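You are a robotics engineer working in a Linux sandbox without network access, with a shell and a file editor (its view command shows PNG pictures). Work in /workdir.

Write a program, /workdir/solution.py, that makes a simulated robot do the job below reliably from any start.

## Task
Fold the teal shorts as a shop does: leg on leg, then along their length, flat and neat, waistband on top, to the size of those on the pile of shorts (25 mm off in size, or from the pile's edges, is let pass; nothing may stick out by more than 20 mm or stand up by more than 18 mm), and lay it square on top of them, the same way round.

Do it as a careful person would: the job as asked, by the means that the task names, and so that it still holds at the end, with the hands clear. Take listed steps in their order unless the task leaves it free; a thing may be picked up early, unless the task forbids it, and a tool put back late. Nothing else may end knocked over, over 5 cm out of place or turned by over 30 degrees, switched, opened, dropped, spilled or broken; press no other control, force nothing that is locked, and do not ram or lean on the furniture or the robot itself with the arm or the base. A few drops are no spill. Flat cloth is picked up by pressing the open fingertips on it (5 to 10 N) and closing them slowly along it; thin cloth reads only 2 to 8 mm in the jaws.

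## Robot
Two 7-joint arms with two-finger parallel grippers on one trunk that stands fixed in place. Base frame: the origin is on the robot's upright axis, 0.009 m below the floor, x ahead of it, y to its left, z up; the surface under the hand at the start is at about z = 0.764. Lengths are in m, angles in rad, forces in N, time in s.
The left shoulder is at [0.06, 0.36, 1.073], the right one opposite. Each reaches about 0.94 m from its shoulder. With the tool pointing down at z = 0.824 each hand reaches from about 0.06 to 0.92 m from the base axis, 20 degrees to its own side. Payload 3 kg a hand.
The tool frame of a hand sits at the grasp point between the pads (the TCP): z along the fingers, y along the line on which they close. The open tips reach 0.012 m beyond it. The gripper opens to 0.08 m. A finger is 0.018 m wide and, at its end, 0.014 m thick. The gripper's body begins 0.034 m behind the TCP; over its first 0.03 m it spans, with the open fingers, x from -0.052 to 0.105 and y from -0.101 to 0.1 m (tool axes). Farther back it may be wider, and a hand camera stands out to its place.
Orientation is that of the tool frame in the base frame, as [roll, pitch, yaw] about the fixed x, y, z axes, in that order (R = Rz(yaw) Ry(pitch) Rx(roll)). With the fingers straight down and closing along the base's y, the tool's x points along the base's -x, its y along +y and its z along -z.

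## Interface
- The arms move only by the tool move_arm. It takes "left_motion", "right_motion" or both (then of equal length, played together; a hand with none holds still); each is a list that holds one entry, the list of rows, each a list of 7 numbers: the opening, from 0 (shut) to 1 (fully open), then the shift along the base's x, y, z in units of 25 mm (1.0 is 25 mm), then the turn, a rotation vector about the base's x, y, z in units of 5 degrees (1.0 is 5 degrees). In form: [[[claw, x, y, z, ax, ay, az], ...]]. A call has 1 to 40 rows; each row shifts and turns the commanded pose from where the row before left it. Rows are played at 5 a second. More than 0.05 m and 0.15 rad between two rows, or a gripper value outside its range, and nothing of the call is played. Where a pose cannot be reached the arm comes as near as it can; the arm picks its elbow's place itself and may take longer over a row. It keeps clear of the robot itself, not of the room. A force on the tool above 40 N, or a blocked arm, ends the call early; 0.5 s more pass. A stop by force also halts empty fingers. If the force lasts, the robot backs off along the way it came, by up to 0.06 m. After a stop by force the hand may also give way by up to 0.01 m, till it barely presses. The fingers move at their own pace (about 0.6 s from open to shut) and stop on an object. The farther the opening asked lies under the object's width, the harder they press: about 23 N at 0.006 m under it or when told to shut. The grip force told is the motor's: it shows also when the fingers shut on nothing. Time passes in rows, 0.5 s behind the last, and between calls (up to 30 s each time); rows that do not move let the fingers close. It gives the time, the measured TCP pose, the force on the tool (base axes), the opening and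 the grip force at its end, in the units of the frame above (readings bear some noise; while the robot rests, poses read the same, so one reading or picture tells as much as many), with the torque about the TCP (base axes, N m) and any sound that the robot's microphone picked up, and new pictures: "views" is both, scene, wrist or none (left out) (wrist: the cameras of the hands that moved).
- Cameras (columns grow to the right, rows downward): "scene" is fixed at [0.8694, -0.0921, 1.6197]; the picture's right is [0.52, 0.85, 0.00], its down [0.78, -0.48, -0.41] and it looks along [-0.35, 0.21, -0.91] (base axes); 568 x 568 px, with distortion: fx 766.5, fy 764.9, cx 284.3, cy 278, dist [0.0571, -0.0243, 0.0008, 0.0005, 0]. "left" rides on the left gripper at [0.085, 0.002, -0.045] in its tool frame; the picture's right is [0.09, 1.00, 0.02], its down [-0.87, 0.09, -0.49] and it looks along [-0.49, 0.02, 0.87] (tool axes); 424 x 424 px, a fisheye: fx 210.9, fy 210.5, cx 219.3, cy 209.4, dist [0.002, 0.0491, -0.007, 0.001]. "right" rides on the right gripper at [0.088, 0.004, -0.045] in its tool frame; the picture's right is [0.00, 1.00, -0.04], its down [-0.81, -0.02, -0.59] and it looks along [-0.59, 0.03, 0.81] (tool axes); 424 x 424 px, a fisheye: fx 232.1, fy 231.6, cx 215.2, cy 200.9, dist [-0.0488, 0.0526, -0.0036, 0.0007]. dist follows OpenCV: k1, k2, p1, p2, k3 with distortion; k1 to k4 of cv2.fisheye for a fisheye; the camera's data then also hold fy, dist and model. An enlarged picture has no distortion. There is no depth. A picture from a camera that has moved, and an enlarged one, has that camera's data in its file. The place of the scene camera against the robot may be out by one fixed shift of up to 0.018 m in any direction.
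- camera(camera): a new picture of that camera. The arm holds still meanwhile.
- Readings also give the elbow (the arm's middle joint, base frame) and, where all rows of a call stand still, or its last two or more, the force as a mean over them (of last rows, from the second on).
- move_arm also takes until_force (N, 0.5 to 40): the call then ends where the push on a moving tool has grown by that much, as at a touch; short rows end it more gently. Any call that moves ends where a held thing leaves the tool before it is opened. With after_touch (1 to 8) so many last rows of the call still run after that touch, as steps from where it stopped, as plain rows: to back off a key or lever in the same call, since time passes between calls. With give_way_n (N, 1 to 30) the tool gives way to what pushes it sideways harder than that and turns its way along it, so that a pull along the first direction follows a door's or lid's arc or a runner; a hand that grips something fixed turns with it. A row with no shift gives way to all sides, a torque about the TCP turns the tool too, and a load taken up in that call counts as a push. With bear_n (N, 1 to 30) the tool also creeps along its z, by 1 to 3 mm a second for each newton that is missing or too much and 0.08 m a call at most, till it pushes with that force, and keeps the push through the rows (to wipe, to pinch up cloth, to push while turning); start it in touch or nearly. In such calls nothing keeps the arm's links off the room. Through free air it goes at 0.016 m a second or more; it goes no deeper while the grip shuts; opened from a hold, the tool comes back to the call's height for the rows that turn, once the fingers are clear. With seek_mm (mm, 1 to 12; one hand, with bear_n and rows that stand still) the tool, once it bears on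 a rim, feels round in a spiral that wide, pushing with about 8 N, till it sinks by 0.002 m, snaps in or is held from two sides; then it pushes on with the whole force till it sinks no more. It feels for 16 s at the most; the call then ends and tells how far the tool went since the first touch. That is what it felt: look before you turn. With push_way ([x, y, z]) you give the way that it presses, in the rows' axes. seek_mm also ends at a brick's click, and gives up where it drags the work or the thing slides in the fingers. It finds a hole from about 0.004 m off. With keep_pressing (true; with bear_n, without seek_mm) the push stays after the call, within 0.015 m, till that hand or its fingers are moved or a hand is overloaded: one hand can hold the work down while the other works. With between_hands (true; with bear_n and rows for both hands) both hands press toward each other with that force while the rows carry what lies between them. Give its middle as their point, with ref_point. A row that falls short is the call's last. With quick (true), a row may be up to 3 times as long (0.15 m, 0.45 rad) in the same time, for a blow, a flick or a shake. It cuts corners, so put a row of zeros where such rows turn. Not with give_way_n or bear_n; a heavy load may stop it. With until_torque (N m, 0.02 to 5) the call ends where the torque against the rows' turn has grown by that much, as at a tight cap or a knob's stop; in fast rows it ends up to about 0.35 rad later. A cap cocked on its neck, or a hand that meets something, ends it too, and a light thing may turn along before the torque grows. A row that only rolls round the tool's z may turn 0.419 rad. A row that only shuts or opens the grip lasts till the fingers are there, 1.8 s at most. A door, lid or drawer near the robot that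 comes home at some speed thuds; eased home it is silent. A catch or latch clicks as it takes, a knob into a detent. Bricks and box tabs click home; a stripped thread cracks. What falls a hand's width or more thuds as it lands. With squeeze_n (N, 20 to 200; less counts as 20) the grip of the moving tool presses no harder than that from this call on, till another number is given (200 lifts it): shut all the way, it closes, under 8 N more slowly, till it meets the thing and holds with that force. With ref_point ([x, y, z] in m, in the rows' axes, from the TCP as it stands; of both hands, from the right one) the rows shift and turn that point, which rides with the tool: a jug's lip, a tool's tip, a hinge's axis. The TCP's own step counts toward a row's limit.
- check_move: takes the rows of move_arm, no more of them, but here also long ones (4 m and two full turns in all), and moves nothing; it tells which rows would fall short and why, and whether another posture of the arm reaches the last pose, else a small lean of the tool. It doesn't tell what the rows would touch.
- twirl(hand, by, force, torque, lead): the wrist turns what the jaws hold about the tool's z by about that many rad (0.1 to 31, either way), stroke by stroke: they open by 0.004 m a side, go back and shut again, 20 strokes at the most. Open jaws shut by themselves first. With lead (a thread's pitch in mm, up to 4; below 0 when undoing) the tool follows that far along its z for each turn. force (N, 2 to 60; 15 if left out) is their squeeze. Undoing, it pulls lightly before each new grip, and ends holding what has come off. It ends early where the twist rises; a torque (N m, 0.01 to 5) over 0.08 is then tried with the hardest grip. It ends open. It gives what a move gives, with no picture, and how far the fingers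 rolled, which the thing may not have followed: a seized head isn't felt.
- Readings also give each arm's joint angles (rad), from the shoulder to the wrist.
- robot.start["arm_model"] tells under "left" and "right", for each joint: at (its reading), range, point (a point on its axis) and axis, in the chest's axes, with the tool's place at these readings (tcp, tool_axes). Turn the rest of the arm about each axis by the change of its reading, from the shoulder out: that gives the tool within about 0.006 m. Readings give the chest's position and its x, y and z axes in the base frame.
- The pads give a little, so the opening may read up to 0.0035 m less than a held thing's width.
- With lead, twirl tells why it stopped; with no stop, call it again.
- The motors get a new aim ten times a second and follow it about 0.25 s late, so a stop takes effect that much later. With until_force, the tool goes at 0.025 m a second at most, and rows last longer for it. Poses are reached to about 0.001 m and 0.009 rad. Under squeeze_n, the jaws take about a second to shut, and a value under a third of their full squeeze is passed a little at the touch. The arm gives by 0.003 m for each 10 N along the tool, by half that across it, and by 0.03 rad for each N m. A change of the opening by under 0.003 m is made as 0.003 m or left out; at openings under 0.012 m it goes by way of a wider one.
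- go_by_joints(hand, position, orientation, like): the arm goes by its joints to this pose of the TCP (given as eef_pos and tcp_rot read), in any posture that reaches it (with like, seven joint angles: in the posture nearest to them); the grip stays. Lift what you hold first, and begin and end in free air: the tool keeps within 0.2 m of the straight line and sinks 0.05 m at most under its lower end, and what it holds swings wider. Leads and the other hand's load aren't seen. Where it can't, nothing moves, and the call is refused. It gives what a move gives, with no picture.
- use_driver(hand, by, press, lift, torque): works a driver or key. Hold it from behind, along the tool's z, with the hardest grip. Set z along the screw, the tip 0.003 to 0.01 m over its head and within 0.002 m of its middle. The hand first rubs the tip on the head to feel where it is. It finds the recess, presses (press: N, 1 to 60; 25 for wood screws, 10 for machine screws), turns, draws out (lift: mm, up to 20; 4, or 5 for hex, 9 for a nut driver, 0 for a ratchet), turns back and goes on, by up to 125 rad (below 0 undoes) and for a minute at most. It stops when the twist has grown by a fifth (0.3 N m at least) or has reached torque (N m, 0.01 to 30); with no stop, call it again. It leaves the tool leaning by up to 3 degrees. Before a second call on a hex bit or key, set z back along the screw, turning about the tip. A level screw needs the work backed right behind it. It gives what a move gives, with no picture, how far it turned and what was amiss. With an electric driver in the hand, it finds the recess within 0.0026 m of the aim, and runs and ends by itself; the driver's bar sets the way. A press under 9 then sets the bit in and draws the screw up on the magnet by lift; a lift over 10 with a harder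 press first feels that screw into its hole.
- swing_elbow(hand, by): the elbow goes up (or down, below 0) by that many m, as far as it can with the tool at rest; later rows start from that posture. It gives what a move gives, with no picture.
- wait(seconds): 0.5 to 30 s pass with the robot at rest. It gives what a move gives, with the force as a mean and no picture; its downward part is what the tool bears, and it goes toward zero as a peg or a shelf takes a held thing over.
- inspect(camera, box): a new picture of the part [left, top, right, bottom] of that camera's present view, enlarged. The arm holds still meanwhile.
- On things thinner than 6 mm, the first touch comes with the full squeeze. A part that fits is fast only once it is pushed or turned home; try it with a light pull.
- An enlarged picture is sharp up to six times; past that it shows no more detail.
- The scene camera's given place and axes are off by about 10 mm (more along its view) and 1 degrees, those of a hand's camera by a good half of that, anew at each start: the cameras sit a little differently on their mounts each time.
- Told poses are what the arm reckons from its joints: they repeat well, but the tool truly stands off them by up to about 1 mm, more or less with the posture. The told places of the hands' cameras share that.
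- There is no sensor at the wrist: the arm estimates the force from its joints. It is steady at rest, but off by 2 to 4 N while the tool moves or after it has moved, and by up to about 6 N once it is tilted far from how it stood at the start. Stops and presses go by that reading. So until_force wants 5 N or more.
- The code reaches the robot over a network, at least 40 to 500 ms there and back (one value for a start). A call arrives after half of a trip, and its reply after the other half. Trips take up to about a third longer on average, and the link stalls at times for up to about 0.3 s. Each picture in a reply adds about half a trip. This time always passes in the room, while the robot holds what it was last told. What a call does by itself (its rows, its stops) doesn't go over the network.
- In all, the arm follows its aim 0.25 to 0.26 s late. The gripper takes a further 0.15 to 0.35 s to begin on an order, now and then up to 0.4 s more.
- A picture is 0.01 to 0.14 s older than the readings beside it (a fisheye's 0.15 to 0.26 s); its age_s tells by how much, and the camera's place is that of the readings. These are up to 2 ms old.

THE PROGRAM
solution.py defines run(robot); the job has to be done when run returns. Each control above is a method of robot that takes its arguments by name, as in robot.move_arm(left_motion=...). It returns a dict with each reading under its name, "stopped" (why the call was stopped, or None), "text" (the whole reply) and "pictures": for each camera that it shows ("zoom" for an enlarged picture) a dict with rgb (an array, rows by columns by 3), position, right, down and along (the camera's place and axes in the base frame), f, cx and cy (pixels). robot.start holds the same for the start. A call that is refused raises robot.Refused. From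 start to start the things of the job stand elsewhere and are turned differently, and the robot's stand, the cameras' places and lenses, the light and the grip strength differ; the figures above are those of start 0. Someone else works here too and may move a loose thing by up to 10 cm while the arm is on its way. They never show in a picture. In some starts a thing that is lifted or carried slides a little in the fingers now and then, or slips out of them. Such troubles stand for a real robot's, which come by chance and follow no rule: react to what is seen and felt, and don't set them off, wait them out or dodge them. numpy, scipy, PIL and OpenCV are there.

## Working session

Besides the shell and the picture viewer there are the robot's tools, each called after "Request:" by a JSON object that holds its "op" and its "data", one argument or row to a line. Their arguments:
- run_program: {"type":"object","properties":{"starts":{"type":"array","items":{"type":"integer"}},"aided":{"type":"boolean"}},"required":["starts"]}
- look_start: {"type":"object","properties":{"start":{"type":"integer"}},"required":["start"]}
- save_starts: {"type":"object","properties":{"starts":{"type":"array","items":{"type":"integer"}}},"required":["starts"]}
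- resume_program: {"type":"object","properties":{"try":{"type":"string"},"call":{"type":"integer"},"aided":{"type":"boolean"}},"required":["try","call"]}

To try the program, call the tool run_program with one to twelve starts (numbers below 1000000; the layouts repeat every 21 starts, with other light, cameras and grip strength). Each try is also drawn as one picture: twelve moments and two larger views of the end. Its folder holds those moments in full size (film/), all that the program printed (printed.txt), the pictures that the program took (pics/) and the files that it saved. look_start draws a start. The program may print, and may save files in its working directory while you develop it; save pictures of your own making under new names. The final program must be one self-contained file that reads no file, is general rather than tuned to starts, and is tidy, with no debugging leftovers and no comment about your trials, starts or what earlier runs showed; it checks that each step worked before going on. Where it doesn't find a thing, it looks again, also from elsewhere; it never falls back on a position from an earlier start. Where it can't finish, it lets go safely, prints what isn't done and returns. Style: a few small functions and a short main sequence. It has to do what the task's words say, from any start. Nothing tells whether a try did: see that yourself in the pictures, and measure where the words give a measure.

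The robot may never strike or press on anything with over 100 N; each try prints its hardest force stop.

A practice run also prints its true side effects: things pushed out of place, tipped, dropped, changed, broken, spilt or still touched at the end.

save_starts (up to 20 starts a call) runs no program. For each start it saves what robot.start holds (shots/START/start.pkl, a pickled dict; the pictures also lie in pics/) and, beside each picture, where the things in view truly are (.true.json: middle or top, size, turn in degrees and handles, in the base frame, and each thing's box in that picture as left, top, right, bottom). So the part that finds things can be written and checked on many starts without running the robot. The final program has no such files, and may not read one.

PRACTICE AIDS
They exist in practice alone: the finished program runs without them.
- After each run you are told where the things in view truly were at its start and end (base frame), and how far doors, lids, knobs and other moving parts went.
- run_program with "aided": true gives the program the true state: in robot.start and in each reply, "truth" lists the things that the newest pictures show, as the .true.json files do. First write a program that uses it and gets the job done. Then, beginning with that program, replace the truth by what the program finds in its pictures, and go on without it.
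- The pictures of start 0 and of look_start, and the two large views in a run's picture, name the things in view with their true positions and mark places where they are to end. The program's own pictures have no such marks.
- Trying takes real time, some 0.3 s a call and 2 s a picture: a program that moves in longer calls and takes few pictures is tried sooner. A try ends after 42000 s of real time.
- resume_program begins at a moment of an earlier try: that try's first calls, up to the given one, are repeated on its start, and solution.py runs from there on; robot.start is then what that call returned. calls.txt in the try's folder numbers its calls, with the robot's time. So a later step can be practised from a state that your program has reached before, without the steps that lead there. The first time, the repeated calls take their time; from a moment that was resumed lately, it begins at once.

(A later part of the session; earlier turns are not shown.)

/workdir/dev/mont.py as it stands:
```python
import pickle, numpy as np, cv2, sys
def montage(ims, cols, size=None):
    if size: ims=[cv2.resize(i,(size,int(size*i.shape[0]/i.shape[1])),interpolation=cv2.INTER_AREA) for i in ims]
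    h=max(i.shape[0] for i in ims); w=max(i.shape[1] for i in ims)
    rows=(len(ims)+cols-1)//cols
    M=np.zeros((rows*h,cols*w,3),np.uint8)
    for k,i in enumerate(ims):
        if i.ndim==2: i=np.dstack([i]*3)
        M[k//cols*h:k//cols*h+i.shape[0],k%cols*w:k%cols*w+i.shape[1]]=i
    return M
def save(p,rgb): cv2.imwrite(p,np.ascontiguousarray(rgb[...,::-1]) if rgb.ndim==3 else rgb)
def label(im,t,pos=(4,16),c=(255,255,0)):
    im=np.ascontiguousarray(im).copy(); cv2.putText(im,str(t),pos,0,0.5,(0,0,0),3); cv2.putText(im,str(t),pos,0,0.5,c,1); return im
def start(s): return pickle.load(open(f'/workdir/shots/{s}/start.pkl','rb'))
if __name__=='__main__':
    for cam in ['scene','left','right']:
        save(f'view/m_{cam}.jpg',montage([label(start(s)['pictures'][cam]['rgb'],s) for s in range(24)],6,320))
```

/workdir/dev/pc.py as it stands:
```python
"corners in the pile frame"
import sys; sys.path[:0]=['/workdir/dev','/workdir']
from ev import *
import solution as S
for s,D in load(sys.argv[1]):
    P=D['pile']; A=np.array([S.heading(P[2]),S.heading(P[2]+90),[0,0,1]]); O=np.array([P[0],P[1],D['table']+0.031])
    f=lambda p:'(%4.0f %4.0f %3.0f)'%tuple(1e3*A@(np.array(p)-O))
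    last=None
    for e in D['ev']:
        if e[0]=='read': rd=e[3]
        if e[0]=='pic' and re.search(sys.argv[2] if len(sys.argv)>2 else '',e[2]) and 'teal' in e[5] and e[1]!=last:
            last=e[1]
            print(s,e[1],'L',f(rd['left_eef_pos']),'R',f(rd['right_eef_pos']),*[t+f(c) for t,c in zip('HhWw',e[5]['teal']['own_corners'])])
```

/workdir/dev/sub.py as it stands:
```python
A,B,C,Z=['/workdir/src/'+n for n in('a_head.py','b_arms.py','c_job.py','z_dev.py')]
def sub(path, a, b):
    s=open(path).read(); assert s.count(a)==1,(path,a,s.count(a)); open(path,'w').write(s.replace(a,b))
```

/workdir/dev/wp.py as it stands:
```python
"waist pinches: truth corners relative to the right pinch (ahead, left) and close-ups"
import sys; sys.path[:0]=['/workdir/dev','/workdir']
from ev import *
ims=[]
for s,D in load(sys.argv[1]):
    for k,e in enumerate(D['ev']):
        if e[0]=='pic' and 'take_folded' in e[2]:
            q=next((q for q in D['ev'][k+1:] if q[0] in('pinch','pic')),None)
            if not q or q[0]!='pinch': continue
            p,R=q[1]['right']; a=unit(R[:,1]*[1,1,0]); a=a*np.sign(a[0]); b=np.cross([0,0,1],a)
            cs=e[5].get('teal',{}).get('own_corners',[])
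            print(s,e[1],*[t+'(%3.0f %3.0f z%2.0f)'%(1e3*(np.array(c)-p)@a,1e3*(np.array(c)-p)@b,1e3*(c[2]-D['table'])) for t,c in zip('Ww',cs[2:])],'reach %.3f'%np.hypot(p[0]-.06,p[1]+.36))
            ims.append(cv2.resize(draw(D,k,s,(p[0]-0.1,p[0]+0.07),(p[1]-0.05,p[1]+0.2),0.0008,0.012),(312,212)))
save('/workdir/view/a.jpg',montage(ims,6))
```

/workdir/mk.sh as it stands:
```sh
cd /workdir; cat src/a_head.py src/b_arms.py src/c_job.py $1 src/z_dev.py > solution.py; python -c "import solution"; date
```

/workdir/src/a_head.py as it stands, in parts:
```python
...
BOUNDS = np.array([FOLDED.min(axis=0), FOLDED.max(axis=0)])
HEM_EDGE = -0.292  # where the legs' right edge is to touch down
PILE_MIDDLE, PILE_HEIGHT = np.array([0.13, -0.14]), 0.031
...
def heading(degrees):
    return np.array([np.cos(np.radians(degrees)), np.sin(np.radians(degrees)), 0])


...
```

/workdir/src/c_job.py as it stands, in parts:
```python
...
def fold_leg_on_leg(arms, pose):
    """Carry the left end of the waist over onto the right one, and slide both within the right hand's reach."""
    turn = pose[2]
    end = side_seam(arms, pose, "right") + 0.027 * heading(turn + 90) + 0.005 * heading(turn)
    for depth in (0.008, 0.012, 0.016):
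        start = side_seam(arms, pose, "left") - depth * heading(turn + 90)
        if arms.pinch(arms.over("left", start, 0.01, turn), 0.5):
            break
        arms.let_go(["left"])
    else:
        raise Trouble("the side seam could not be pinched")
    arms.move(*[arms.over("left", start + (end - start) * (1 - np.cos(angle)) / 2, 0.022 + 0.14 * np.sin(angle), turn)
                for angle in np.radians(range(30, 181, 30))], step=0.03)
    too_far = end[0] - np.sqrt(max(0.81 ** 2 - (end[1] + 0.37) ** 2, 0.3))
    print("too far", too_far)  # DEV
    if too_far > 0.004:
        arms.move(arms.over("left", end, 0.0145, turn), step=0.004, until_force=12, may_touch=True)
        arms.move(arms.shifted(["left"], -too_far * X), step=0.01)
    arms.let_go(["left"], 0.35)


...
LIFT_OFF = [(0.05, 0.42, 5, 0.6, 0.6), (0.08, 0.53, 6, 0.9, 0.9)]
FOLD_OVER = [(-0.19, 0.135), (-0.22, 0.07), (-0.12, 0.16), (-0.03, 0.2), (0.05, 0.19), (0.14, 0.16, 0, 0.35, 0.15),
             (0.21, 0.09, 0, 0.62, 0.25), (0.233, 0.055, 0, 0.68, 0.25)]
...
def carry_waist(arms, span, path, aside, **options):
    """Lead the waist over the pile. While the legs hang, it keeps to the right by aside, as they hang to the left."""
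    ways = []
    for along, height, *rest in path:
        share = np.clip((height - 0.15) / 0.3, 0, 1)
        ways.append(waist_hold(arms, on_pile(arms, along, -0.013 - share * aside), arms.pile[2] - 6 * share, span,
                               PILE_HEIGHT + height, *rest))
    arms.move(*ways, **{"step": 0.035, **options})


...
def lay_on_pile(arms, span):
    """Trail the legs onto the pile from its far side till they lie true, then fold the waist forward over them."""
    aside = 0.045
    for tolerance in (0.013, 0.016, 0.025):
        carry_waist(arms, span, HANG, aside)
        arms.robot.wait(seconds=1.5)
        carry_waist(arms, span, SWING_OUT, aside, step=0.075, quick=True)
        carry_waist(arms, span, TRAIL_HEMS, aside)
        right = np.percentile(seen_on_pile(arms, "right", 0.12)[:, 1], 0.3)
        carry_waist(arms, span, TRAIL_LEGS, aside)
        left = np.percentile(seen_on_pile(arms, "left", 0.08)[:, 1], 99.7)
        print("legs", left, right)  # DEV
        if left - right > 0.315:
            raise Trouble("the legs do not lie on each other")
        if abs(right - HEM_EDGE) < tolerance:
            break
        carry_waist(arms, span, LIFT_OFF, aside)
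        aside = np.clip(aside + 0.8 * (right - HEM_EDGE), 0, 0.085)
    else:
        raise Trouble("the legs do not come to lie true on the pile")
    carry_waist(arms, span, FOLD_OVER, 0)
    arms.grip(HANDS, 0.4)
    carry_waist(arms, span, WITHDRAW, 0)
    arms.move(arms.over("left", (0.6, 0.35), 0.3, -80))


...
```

View /workdir/view/a.jpg

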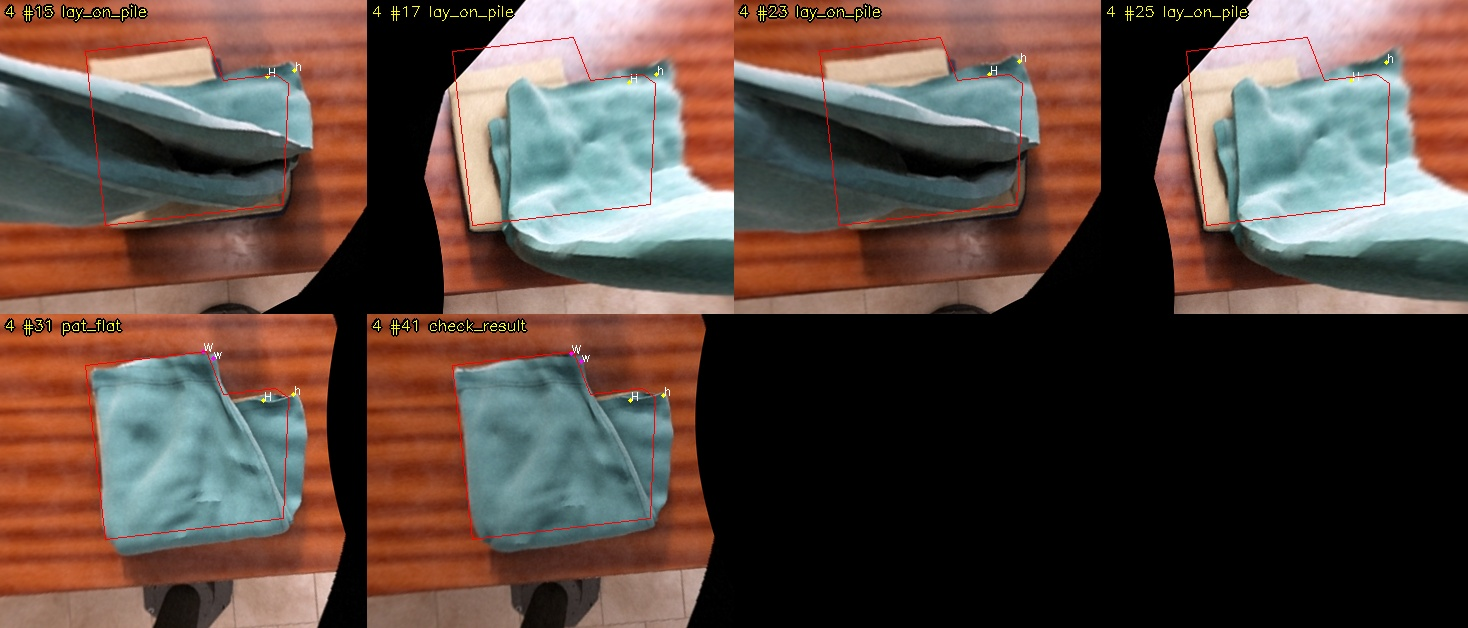

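```bash
cd /workdir && PYTHONPATH=dev python - <<'E'
from sub import *
sub(A,"HEM_EDGE = -0.292","HEM_EDGE = -0.291")
sub(C,"    aside = 0.045","    aside = 0.03")
sub(C,"(0.013, 0.016, 0.025)","(0.012, 0.014, 0.022)")
sub(C,"arms.pile[2] - 6 * share","arms.pile[2] - 5 * share")
sub(C,"[(-0.19, 0.135), (-0.22, 0.07),","[(-0.175, 0.135), (-0.2, 0.07),")
sub(C,"+ 0.005 * heading(turn)\n","+ 0.01 * heading(turn)\n")
sub(C,"aside + 0.8 * (right - HEM_EDGE), 0, 0.085)","aside + right - HEM_EDGE, -0.01, 0.08)")
E
sh mk.sh
```

```text
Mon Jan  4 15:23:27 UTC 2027
```

Request:
{"op": "run_program", "data": {
  "starts": [0,5,6,7,8,12,13,15,16,17,18,20],
  "aided": true
}}

```text
start 0: the program ran to its end; ended at 377 s after 169 calls; force stops 0; side effects: teal shorts is still touched; picture: runs/056_start0/film.png
truly, at the start (base frame, m): teal shorts middle [0.714, 0.171, 0.796], its own corners (two of the hem, then the upper outer ends) [[0.661, 0.204, 0.765], [0.694, 0.098, 0.765], [0.673, 0.078, 0.789], [0.618, 0.202, 0.768]], the middle of its top edge [0.716, 0.085, 0.809], 19% lying open; folded beige shorts middle [0.74, -0.243, 0.787]; folded blue shorts middle [0.736, -0.25, 0.771]
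truly, at the end (base frame, m): teal shorts middle [0.672, 0.352, 0.782], its own corners (two of the hem, then the upper outer ends) [[0.619, 0.302, 0.765], [0.725, 0.208, 0.776], [0.694, 0.289, 0.765], [0.821, 0.282, 0.795]], the middle of its top edge [0.764, 0.446, 0.765], 27% lying open

start 5: the program ran to its end; ended at 374 s after 149 calls; force stops 0; side effects: none; picture: runs/056_start5/film.png
truly, at the start (base frame, m): teal shorts middle [0.698, 0.176, 0.777], its own corners (two of the hem, then the upper outer ends) [[0.652, 0.218, 0.747], [0.665, 0.108, 0.747], [0.641, 0.092, 0.771], [0.61, 0.224, 0.75]], the middle of its top edge [0.684, 0.091, 0.791], 19% lying open; folded beige shorts middle [0.662, -0.231, 0.769]; folded blue shorts middle [0.656, -0.236, 0.753]
truly, at the end (base frame, m): teal shorts middle [0.639, -0.246, 0.785], its own corners (two of the hem, then the upper outer ends) [[0.643, -0.322, 0.775], [0.728, -0.399, 0.784], [0.803, -0.277, 0.778], [0.813, -0.271, 0.789]], the middle of its top edge [0.808, -0.096, 0.778], 32% lying open; folded beige shorts middle [0.662, -0.231, 0.767]; folded blue shorts middle [0.656, -0.236, 0.753]

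start 6: the program ran to its end; ended at 207 s after 122 calls; force stops 0; side effects: none; picture: runs/056_start6/film.png
truly, at the start (base frame, m): teal shorts middle [0.708, 0.166, 0.785], its own corners (two of the hem, then the upper outer ends) [[0.658, 0.202, 0.754], [0.684, 0.094, 0.754], [0.662, 0.076, 0.778], [0.615, 0.203, 0.757]], the middle of its top edge [0.705, 0.08, 0.798], 19% lying open; folded beige shorts middle [0.695, -0.255, 0.776]; folded blue shorts middle [0.691, -0.261, 0.76]
truly, at the end (base frame, m): teal shorts middle [0.799, 0.37, 0.777], its own corners (two of the hem, then the upper outer ends) [[0.874, 0.518, 0.758], [0.874, 0.196, 0.754], [0.686, 0.378, 0.761], [0.731, 0.491, 0.761]], the middle of its top edge [0.853, 0.393, 0.799], 22% lying open

start 7: the program ran to its end; ended at 246 s after 108 calls; force stops 0; side effects: none; picture: runs/056_start7/film.png
truly, at the start (base frame, m): teal shorts middle [0.697, 0.209, 0.785], its own corners (two of the hem, then the upper outer ends) [[0.644, 0.243, 0.754], [0.677, 0.136, 0.754], [0.657, 0.117, 0.778], [0.601, 0.24, 0.757]], the middle of its top edge [0.699, 0.123, 0.798], 19% lying open; folded beige shorts middle [0.726, -0.21, 0.776]; folded blue shorts middle [0.722, -0.216, 0.761]
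truly, at the end (base frame, m): teal shorts middle [0.567, 0.215, 0.737], its own corners (two of the hem, then the upper outer ends) [[0.399, 0.471, 0.651], [0.467, -0.045, 0.589], [0.779, 0.03, 0.772], [0.778, 0.4, 0.773]], the middle of its top edge [0.789, 0.221, 0.762], 66% lying open; folded beige shorts middle [0.725, -0.206, 0.776]; folded blue shorts middle [0.721, -0.214, 0.76]

start 8: the program ran to its end; ended at 381 s after 184 calls; force stops 0; side effects: teal shorts is still touched; picture: runs/056_start8/film.png
truly, at the start (base frame, m): teal shorts middle [0.713, 0.218, 0.792], its own corners (two of the hem, then the upper outer ends) [[0.666, 0.26, 0.761], [0.682, 0.149, 0.761], [0.658, 0.133, 0.785], [0.624, 0.265, 0.764]], the middle of its top edge [0.701, 0.133, 0.805], 19% lying open; folded beige shorts middle [0.656, -0.197, 0.783]; folded blue shorts middle [0.651, -0.202, 0.767]
truly, at the end (base frame, m): teal shorts middle [0.79, 0.27, 0.768], its own corners (two of the hem, then the upper outer ends) [[0.816, -0.065, 0.77], [0.738, 0.49, 0.79], [0.8, 0.381, 0.766], [0.563, 0.262, 0.774]], the middle of its top edge [0.662, 0.387, 0.77], 60% lying open; folded beige shorts middle [0.657, -0.196, 0.783]; folded blue shorts middle [0.651, -0.202, 0.767]

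start 12: the program ran to its end; ended at 383 s after 194 calls; force stops 0; side effects: teal shorts is still touched; picture: runs/056_start12/film.png
truly, at the start (base frame, m): teal shorts middle [0.661, 0.285, 0.785], its own corners (two of the hem, then the upper outer ends) [[0.61, 0.321, 0.754], [0.637, 0.213, 0.754], [0.615, 0.194, 0.778], [0.567, 0.321, 0.757]], the middle of its top edge [0.658, 0.199, 0.798], 19% lying open; folded beige shorts middle [0.646, -0.132, 0.776]; folded blue shorts middle [0.642, -0.139, 0.76]
truly, at the end (base frame, m): teal shorts middle [0.582, 0.412, 1.082], its own corners (two of the hem, then the upper outer ends) [[0.576, 0.07, 1.266], [0.499, 0.399, 0.781], [0.632, 0.573, 1.084], [0.642, 0.534, 1.155]], the middle of its top edge [0.589, 0.631, 1.265], 24% lying open

start 13: the program ran to its end; ended at 352 s after 155 calls; force stops 0; side effects: teal shorts is still touched; picture: runs/056_start13/film.png
truly, at the start (base frame, m): teal shorts middle [0.708, 0.164, 0.794], its own corners (two of the hem, then the upper outer ends) [[0.66, 0.205, 0.763], [0.677, 0.095, 0.763], [0.654, 0.078, 0.787], [0.618, 0.209, 0.766]], the middle of its top edge [0.697, 0.079, 0.807], 19% lying open; folded beige shorts middle [0.678, -0.238, 0.785]; folded blue shorts middle [0.673, -0.244, 0.77]
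truly, at the end (base frame, m): teal shorts middle [0.577, -0.165, 0.986], its own corners (two of the hem, then the upper outer ends) [[0.485, -0.156, 0.892], [0.62, -0.166, 0.801], [0.633, -0.146, 0.857], [0.676, -0.107, 0.908]], the middle of its top edge [0.51, -0.058, 0.961], 12% lying open; folded beige shorts middle [0.677, -0.235, 0.784]; folded blue shorts middle [0.673, -0.242, 0.769]

start 15: the program ran to its end; ended at 393 s after 159 calls; force stops 0; side effects: teal shorts is still touched; picture: runs/056_start15/film.png
truly, at the start (base frame, m): teal shorts middle [0.735, 0.173, 0.785], its own corners (two of the hem, then the upper outer ends) [[0.682, 0.207, 0.754], [0.714, 0.1, 0.754], [0.693, 0.081, 0.779], [0.639, 0.205, 0.758]], the middle of its top edge [0.736, 0.087, 0.799], 19% lying open; folded beige shorts middle [0.762, -0.229, 0.776]; folded blue shorts middle [0.758, -0.235, 0.761]
truly, at the end (base frame, m): teal shorts middle [0.758, -0.236, 0.792], its own corners (two of the hem, then the upper outer ends) [[0.809, -0.297, 0.784], [0.884, -0.355, 0.778], [0.9, -0.251, 0.787], [0.917, -0.245, 0.802]], the middle of its top edge [0.875, -0.073, 0.8], 31% lying open; folded beige shorts middle [0.762, -0.229, 0.775]; folded blue shorts middle [0.758, -0.235, 0.76]

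start 16: the program ran to its end; ended at 374 s after 140 calls; force stops 0; side effects: none; picture: runs/056_start16/film.png
truly, at the start (base frame, m): teal shorts middle [0.738, 0.159, 0.779], its own corners (two of the hem, then the upper outer ends) [[0.689, 0.199, 0.748], [0.71, 0.089, 0.748], [0.687, 0.072, 0.773], [0.646, 0.201, 0.752]], the middle of its top edge [0.73, 0.074, 0.792], 19% lying open; folded beige shorts middle [0.726, -0.261, 0.77]; folded blue shorts middle [0.722, -0.268, 0.755]
truly, at the end (base frame, m): teal shorts middle [0.71, -0.273, 0.787], its own corners (two of the hem, then the upper outer ends) [[0.767, -0.338, 0.777], [0.852, -0.379, 0.764], [0.861, -0.28, 0.779], [0.867, -0.269, 0.786]], the middle of its top edge [0.831, -0.105, 0.785], 31% lying open; folded beige shorts middle [0.726, -0.261, 0.769]; folded blue shorts middle [0.722, -0.268, 0.754]

start 17: the program ran to its end; ended at 190 s after 93 calls; force stops 0; side effects: none; picture: runs/056_start17/film.png
truly, at the start (base frame, m): teal shorts middle [0.727, 0.288, 0.784], its own corners (two of the hem, then the upper outer ends) [[0.674, 0.322, 0.753], [0.706, 0.215, 0.753], [0.685, 0.196, 0.778], [0.631, 0.32, 0.757]], the middle of its top edge [0.728, 0.202, 0.797], 19% lying open; folded beige shorts middle [0.738, -0.134, 0.775]; folded blue shorts middle [0.733, -0.14, 0.76]
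truly, at the end (base frame, m): teal shorts middle [0.84, 0.485, 0.768], its own corners (two of the hem, then the upper outer ends) [[0.792, 0.668, 0.785], [0.868, 0.2, 0.771], [0.756, 0.374, 0.777], [0.996, 0.529, 0.764]], the middle of its top edge [0.856, 0.426, 0.775], 34% lying open

start 18: the program ran to its end; ended at 355 s after 160 calls; force stops 0; side effects: none; picture: runs/056_start18/film.png
truly, at the start (base frame, m): teal shorts middle [0.738, 0.183, 0.781], its own corners (two of the hem, then the upper outer ends) [[0.692, 0.226, 0.75], [0.705, 0.115, 0.75], [0.681, 0.1, 0.774], [0.65, 0.232, 0.753]], the middle of its top edge [0.724, 0.098, 0.794], 19% lying open; folded beige shorts middle [0.682, -0.231, 0.772]; folded blue shorts middle [0.677, -0.237, 0.756]
truly, at the end (base frame, m): teal shorts middle [0.669, -0.243, 0.789], its own corners (two of the hem, then the upper outer ends) [[0.704, -0.352, 0.78], [0.773, -0.389, 0.765], [0.809, -0.286, 0.777], [0.828, -0.27, 0.796]], the middle of its top edge [0.829, -0.107, 0.79], 30% lying open; folded beige shorts middle [0.682, -0.231, 0.77]; folded blue shorts middle [0.677, -0.237, 0.756]

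start 20: the program ran to its end; ended at 386 s after 174 calls; force stops 0; side effects: teal shorts is still touched; picture: runs/056_start20/film.png
truly, at the start (base frame, m): teal shorts middle [0.733, 0.234, 0.788], its own corners (two of the hem, then the upper outer ends) [[0.682, 0.27, 0.757], [0.709, 0.162, 0.757], [0.687, 0.144, 0.781], [0.639, 0.271, 0.76]], the middle of its top edge [0.73, 0.148, 0.801], 19% lying open; folded beige shorts middle [0.747, -0.193, 0.779]; folded blue shorts middle [0.743, -0.2, 0.763]
truly, at the end (base frame, m): teal shorts middle [0.674, 0.421, 0.779], its own corners (two of the hem, then the upper outer ends) [[0.65, 0.394, 0.757], [0.724, 0.312, 0.759], [0.742, 0.372, 0.766], [0.784, 0.328, 0.777]], the middle of its top edge [0.763, 0.513, 0.764], 22% lying open
```

```bash
cd /workdir; cat > dev/sum.sh <<'E'
for r in $(ls -d /workdir/runs/$(printf %03d $1)_* | sort -t t -k3 -n); do echo ${r##*start}: $(grep -v -E "^(#|pile|open|${2:-zzz})" $r/log.txt | sed 's/A step has not worked:/!!/; s/0\./\./g; s/EXC.*Timeout/Timeout/' | cut -c1-200) $(grep -o '[a-z_/]* l(.*hand out of reach,.*' $r/log.txt | sed 's/ l(.*\[.//; s/hand out of reach, approached as far as the arm can: row [0-9]*//' | cut -c1-130); done
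E
sh dev/sum.sh 56
```

```text
0: camera left [-.005, .003, .0] .87941986 camera right [-.001, -.0, .0] .9364354 span .508 on top .115 .0 span .565 on top .143 .0 span .344 on top .16 .48 too far .036 waist .166 -7.253 legs -.041 -.296 before pat [[-.023, .024], [.011, -.008]] RESULT near/right, far/left [[-.022, .025], [.008, -.005]] !! the shorts do not lie square on the pile TimeoutError() fold_onto_pile/start_afresh/trail_outleft (row 8: the arm is stretched; short by 0.04 m and 0.0 rad)']
5: camera left [.002, .002, .0] .8879689 camera right [-.003, -.001, .0] .9535365 span .504 on top .129 .0 span .659 on top .174 .0 span .351 on top .162 .501 too far .022 waist .175 -4.927 legs -.033 -.27 legs -.054 -.301 before pat [[-.026, -.014], [.024, -.003]] RESULT near/right, far/left [[-.022, -.013], [.019, -.002]] !! the shorts do not lie square on the pile TimeoutError()
6: camera left [-.008, -.002, .0] .87938815 camera right [-.006, -.0, .0] .94057935 !! the cloth slipped out of the fingers span .622 on top .071 .0 !! a corner could not be pinched !! a pose is out of reach !! a pose is out of reach !! a pose is out of reach !! a pose is out of reach !! a pose is out of reach !! a pose is out of reach Not done: the teal shorts do not lie neatly folded on the pile. fold_onto_pile/start_afresh/trail_outright (row 7: the arm is stretched; short by 0.011 m and 0.0 rad)'] trail_out/step_aside/let_goright (row 1: the arm is stretched; short by 0.03 m and 0.0 rad)'] fold_onto_pile/start_afresh/trail_outright (row 1: the arm is stretched; short by 0.037 m and 0.0 rad)'] trail_out/step_aside/let_goright (row 1: the arm is stretched; short by 0.027 m and 0.0 rad)'] fold_onto_pile/start_afresh/trail_outright (row 1: the arm is stretched; short by 0.026 m and 0.0 rad)'] trail_out/step_aside/let_goright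 (row 1: the arm is stretched; short by 0.023 m and 0.0 rad)'] fold_onto_pile/start_afresh/trail_outright (row 1: the arm is stretched; short by 0.014 m and 0.0 rad)'] trail_out/step_aside/let_goright (row 1: the arm is stretched; short by 0.031 m and 0.0 rad)'] fold_onto_pile/start_afresh/trail_outright (row 1: the arm is stretched; short by 0.007 m and 0.0 rad)'] trail_out/step_aside/let_goright (row 1: the arm is stretched; short by 0.031 m and 0.0 rad)'] trail_out/step_aside/let_goright (row 1: the arm is stretched; short by 0.034 m and 0.0 rad)'] trail_out/step_aside/let_goright (row 1: the arm is stretched; short by 0.03 m and 0.0 rad)'] step_aside/let_goleft (row 1: the arm is stretched; short by 0.017 m and 0.0 rad)', 'right hand out of reach, approached as far a
7: camera left [.002, -.001, .0] .83994526 camera right [-.002, .006, .0] .9536383 span .52 on top .141 .0 span .658 on top .171 .0 span .347 on top .157 .468 !! a pose is out of reach !! a pose is out of reach !! a pose is out of reach !! a pose is out of reach !! a pose is out of reach !! a pose is out of reach !! a pose is out of reach !! a pose is out of reach Not done: the teal shorts do not lie neatly folded on the pile. fold_onto_pile/fold_leg_on_leg/side_seamleft (row 5: joint 1 at its end (1 is at the shoulder); short by 0.009 m and 0.0 rad)'] start_afresh/step_aside/let_goleft (row 1: joint 1 at its end (1 is at the shoulder); short by 0.026 m and 0.0 rad)'] start_afresh/step_aside/let_goleft (row 1: joint 1 at its end (1 is at the shoulder); short by 0.026 m and 0.0 rad)'] start_afresh/step_aside/let_goleft (row 1: joint 1 at its end (1 is at the shoulder); short by 0.026 m and 0.0 rad)'] start_afresh/step_aside/let_goleft (row 1: joint 1 at its end (1 is at the shoulder); short by 0.028 m and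 0.0 rad)'] start_afresh/step_aside/let_goleft (row 1: joint 1 at its end (1 is at the shoulder); short by 0.028 m and 0.0 rad)'] start_afresh/step_aside/let_goleft (row 1: joint 1 at its end (1 is at the shoulder); short by 0.028 m and 0.0 rad)'] start_afresh/step_aside/let_goleft (row 1: joint 1 at its end (1 is at the shoulder); short by 0.028 m and 0.0 rad)'] step_aside/let_goleft (row 1: joint 1 at its end (1 is at the shoulder); short by 0.028 m and 0.0 rad)']
8: camera left [-.003, .006, .0] .9088802 camera right [-.002, .002, .0] .94183624 span .515 on top .108 .0 span .645 on top .147 .0 span .346 on top .151 .468 too far .068 waist .169 -7.125 legs .049 -.268 !! the legs do not lie on each other span .532 on top .129 .066 span .47 on top .136 .0 TimeoutError()
12: camera left [.0, -.005, .0] .941797 camera right [.0, -.002, .0] .9687161 span .339 on top .085 .0 span .443 on top .161 .0 span .29 on top .211 .0 span .433 on top .171 .0 span .347 on top .157 .489 too far .066 waist .172 -12.095 legs .04 -.265 legs .031 -.292 !! the legs do not lie on each other span .513 TimeoutError()
13: camera left [.003, -.002, .0] .92645365 camera right [.0, -.005, .0] .9580706 span .5 on top .122 .0 span .61 on top .168 .0 span .338 on top .151 .474 too far .02 waist .171 -11.113 legs -.041 -.282 before pat [[-.017, .008], [.012, -.006]] RESULT near/right, far/left [[-.016, .007], [.012, -.006]] !! the shorts do not lie square on the pile TimeoutError()
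15: camera left [.005, .007, .0] .7791294 camera right [.004, .002, .0] .9658489 span .514 on top .108 .0 span .547 on top .162 .0 span .348 on top .158 .483 too far .058 waist .166 -12.529 legs -.046 -.293 before pat [[-.002, .002], [.032, -.005]] RESULT near/right, far/left [[.001, .0], [.028, -.006]] !! the shorts do not lie square on the pile TimeoutError()
16: camera left [.002, -.001, .0] .89613765 camera right [.011, -.002, .0] .9516664 span .515 on top .118 .0 span .657 on top .16 .0 span .341 on top .154 .489 too far .061 waist .176 -7.853 legs -.038 -.283 before pat [[-.019, .01], [.002, -.008]] RESULT near/right, far/left [[-.017, .006], [.002, -.005]] The teal shorts lie folded on the pile.
17: camera left [.002, -.005, .0] .9345556 camera right [-.002, -.002, .0] .9697571 span .357 on top .124 .096 span .605 on top .069 .0 !! the shorts lie out of reach !! a pose is out of reach !! a pose is out of reach !! a pose is out of reach !! a pose is out of reach !! a pose is out of reach !! a pose is out of reach !! a pose is out of reach Not done: the teal shorts do not lie neatly folded on the pile. fold_onto_pile/start_afresh/trail_outleft (row 7: the arm is stretched; short by 0.032 m and 0.0 rad)'] fold_onto_pile/start_afresh/trail_outleft (row 1: the arm is stretched; short by 0.035 m and 0.0 rad)'] fold_onto_pile/start_afresh/trail_outleft (row 1: the arm is stretched; short by 0.033 m and 0.0 rad)'] fold_onto_pile/start_afresh/trail_outleft (row 1: the arm is stretched; short by 0.032 m and 0.0 rad)'] fold_onto_pile/start_afresh/trail_outleft (row 1: the arm is stretched; short by 0.03 m and 0.0 rad)'] fold_onto_pile/start_afresh/trail_outleft (row 1: the arm is stretched; short by 0.027 m and 0.0 rad)'] fold_onto_pile/start_afresh/trail_outleft (row 1: the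 arm is stretched; short by 0.025 m and 0.0 rad)'] trail_outleft (row 1: the arm is stretched; short by 0.024 m and 0.0 rad)'] step_aside/let_goleft (row 1: the arm is stretched; short by 0.029 m and 0.0 rad)']
18: camera left [.004, .003, .0] .8845584 camera right [-.001, .007, .0] .9261668 span .517 on top .107 .0 span .635 on top .15 .0 span .344 on top .153 .477 too far .058 waist .165 -11.514 legs -.023 -.273 legs -.042 -.294 before pat [[-.013, .005], [.019, -.003]] RESULT near/right, far/left [[-.007, .005], [.016, -.004]] The teal shorts lie folded on the pile. fold_onto_pile/pat_flatright (row 3: joint 1 at its end (1 is at the shoulder); short by 0.02 m and 0.017 rad)'] fold_onto_pile/pat_flatright (row 1: joint 1 at its end (1 is at the shoulder); short by 0.022 m and 0.017 rad)'] fold_onto_pile/pat_flatright (row 1: joint 1 at its end (1 is at the shoulder); short by 0.021 m and 0.017 rad)'] fold_onto_pile/pat_flatright (row 1: joint 1 at its end (1 is at the shoulder); short by 0.021 m and 0.017 rad)'] fold_onto_pile/pat_flatright (row 1: joint 1 at its end (1 is at the shoulder); short by 0.023 m and 0.035 rad)'] fold_onto_pile/pat_flatright (row 1: joint 1 at its end (1 is at the shoulder); short by 0.02 m and 0.017 rad)'] fold_onto_pile/pat_flatright (row 1: joint 1 at its end (1 is at the shoulder); short by 0.019 m and 0.017 rad)'] fold_onto_pile/pat_flatright (row 1: joint 1 at its end (1 is at the shoulder); short by 0.022 m and 0.035 rad)'] fold_onto_pile/pat_flatright (row 1: joint 1 at its end (1 is at the shoulder); short by 0.007 m and 0.0 rad)'] fold_onto_pile/pat_flatright (row 1: joint 1 at its end (1 is at the shoulder); short by 0.015 m and 0.017 rad)'] fold_onto_pile/pat_flatright (row 1: joint 1 at its end (1 is at the shoulder); short by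 0.015 m and 0.017 rad)'] fold_onto_pile/pat_flatright (row 1: joint 1 at its end (1 is at the shoulder); short by 0.019 m and 0.017 rad)']
20: camera left [.012, -.001, .0] .8342331 camera right [.001, .001, .0] .97799224 span .44 on top .095 .0 span .584 on top .147 .0 span .33 on top .142 .477 too far .072 waist .172 -13.069 legs -.028 -.284 before pat [[-.022, .009], [.019, .003]] RESULT near/right, far/left [[-.017, .008], [.016, .003]] !! the shorts do not lie square on the pile !! the shorts lie out of reach TimeoutError() fold_onto_pile/start_afresh/trail_outleft (row 8: the arm is stretched; short by 0.022 m and 0.0 rad)']
```

```bash
cd /workdir; python dev/pc.py 56 'lay_on|check_res' | sed 's/ L ([^)]*)//'; python dev/wp.py 56; cp view/a.jpg view/b.jpg; python dev/ev.py 56 'f=lay_on.*:left|check_res' res=0.0018 cols=6 'x=(0.46,0.96)' 'y=(-0.45,0.1)' dz=0.039 'sl=[-2,-1]'
```

```text
0 122 R ( -12 -177 345) H( 155 -290   4) h( 241 -257 -13) W( -16 -214 333) w(  -9 -188 355)
0 124 R (-108 -168 244) H( 154 -290   6) h( 237 -263  -4) W(-103 -205 230) w(-100 -180 249)
0 140 R ( 129 -105 267) H( 147 -294   6) h( 218 -268   9) W( 244 -192  13) w( 263 -167  12)
5 122 R (  -5 -183 346) H( 133 -202   1) h( 225 -262  15) W(  -6 -200 353) w( -17 -195 369)
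5 124 R (-102 -171 245) H( 131 -201   1) h( 222 -262  15) W( -98 -188 246) w( -96 -187 265)
5 130 R (  -6 -197 345) H( 128 -232   1) h( 229 -293   0) W(  -7 -214 352) w( -18 -209 367)
5 132 R (-103 -178 245) H( 125 -232   1) h( 220 -294   9) W( -98 -195 247) w( -96 -194 265)
5 148 R ( 132 -108 269) H( 117 -236  -2) h( 205 -309   7) W( 274 -183   1) w( 284 -177  12)
8 122 R ( -10 -173 345) H( 132 -235   1) h( 202   45 -26) W(  51 -118 194) w(  -6 -196 352)
8 124 R (-106 -163 245) H( 132 -235   1) h( 201   45 -26) W( -47 -112  94) w( -95 -183 244)
12 162 R ( -10 -177 346) H( 164 -189   2) h( 176   71 -30) W(  68 -114 182) w( -24 -191 367)
12 164 R (-105 -166 245) H( 163 -189   2) h( 176   71 -30) W( -30 -112  86) w(-103 -183 267)
12 170 R (  -9 -193 346) H( 145 -223   2) h( 126   51 -30) W(  65 -133 179) w( -22 -208 367)
12 172 R (-105 -174 245) H( 145 -223   2) h( 126   51 -30) W( -35 -125  83) w(-104 -191 267)
13 122 R (  -9 -179 346) H( 114 -206   1) h( 250 -276 -21) W(  -4 -213 341) w(  -8 -191 361)
13 124 R (-104 -168 245) H( 113 -205   1) h( 244 -274 -21) W( -88 -195 238) w( -94 -181 254)
13 140 R ( 131 -105 269) H( 115 -205  -3) h( 239 -274 -20) W( 253 -189  -1) w( 278 -179   5)
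15 131 R ( -11 -173 344) H( 163 -211   3) h( 229 -267 -27) W(  -7 -198 343) w( -24 -187 365)
15 133 R (-107 -163 246) H( 162 -211   5) h( 235 -275 -19) W(-102 -186 239) w(-106 -180 267)
15 149 R ( 131 -102 269) H( 164 -211  -0) h( 230 -278  -7) W( 260 -177   3) w( 278 -173  18)
16 122 R ( -11 -178 346) H( 154 -217   3) h( 236 -270 -20) W(  -8 -196 345) w(  -8 -188 355)
16 124 R (-108 -168 245) H( 154 -217   3) h( 236 -269 -19) W(-104 -185 239) w(-100 -180 250)
16 140 R ( 133 -102 269) H( 155 -219  -1) h( 232 -273 -14) W( 257 -177   1) w( 265 -167   8)
18 122 R ( -11 -172 346) H( 135 -232   1) h( 254 -249  -9) W(  -6 -198 347) w( -16 -181 365)
18 124 R (-107 -162 246) H( 134 -231   1) h( 251 -250  -5) W( -95 -184 240) w(-100 -176 261)
18 130 R ( -11 -184 346) H( 164 -256   1) h( 244 -280 -20) W(  -5 -210 347) w( -17 -195 365)
18 132 R (-109 -167 244) H( 162 -256   1) h( 237 -281 -20) W( -96 -189 239) w(-102 -183 260)
18 160 R ( 124 -100 269) H( 156 -254  -0) h( 227 -286 -15) W( 256 -181  -3) w( 274 -163  16)
20 122 R ( -13 -172 345) H( 126 -207   2) h( 245 -256 -25) W( -12 -191 348) w( -30 -185 362)
20 124 R (-108 -161 246) H( 125 -207   2) h( 239 -258 -23) W(-102 -178 245) w(-105 -178 267)
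20 140 R ( 131  -98 269) H( 124 -209  -0) h( 231 -266 -16) W( 261 -173  -1) w( 273 -166  13)
0 109 W(-10 -36 z20) w(  1 -21 z27) reach 0.816
5 109 W(  9 -24 z15) w(  8 -19 z30) reach 0.809
8 109 W(-12 -23 z14) w(  0 -25 z29) reach 0.813
12 149 W(  7 -28 z18) w(  9 -18 z38) reach 0.811
13 109 W(  1 -34 z11) w(  2 -23 z25) reach 0.815
15 118 W( 10 -26 z13) w(  0 -20 z37) reach 0.811
16 109 W( -2 -19 z13) w(  4 -16 z25) reach 0.808
18 109 W(  7 -24 z 8) w(  4 -24 z26) reach 0.806
20 109 W(  8 -23 z15) w(  3 -22 z32) reach 0.805
```

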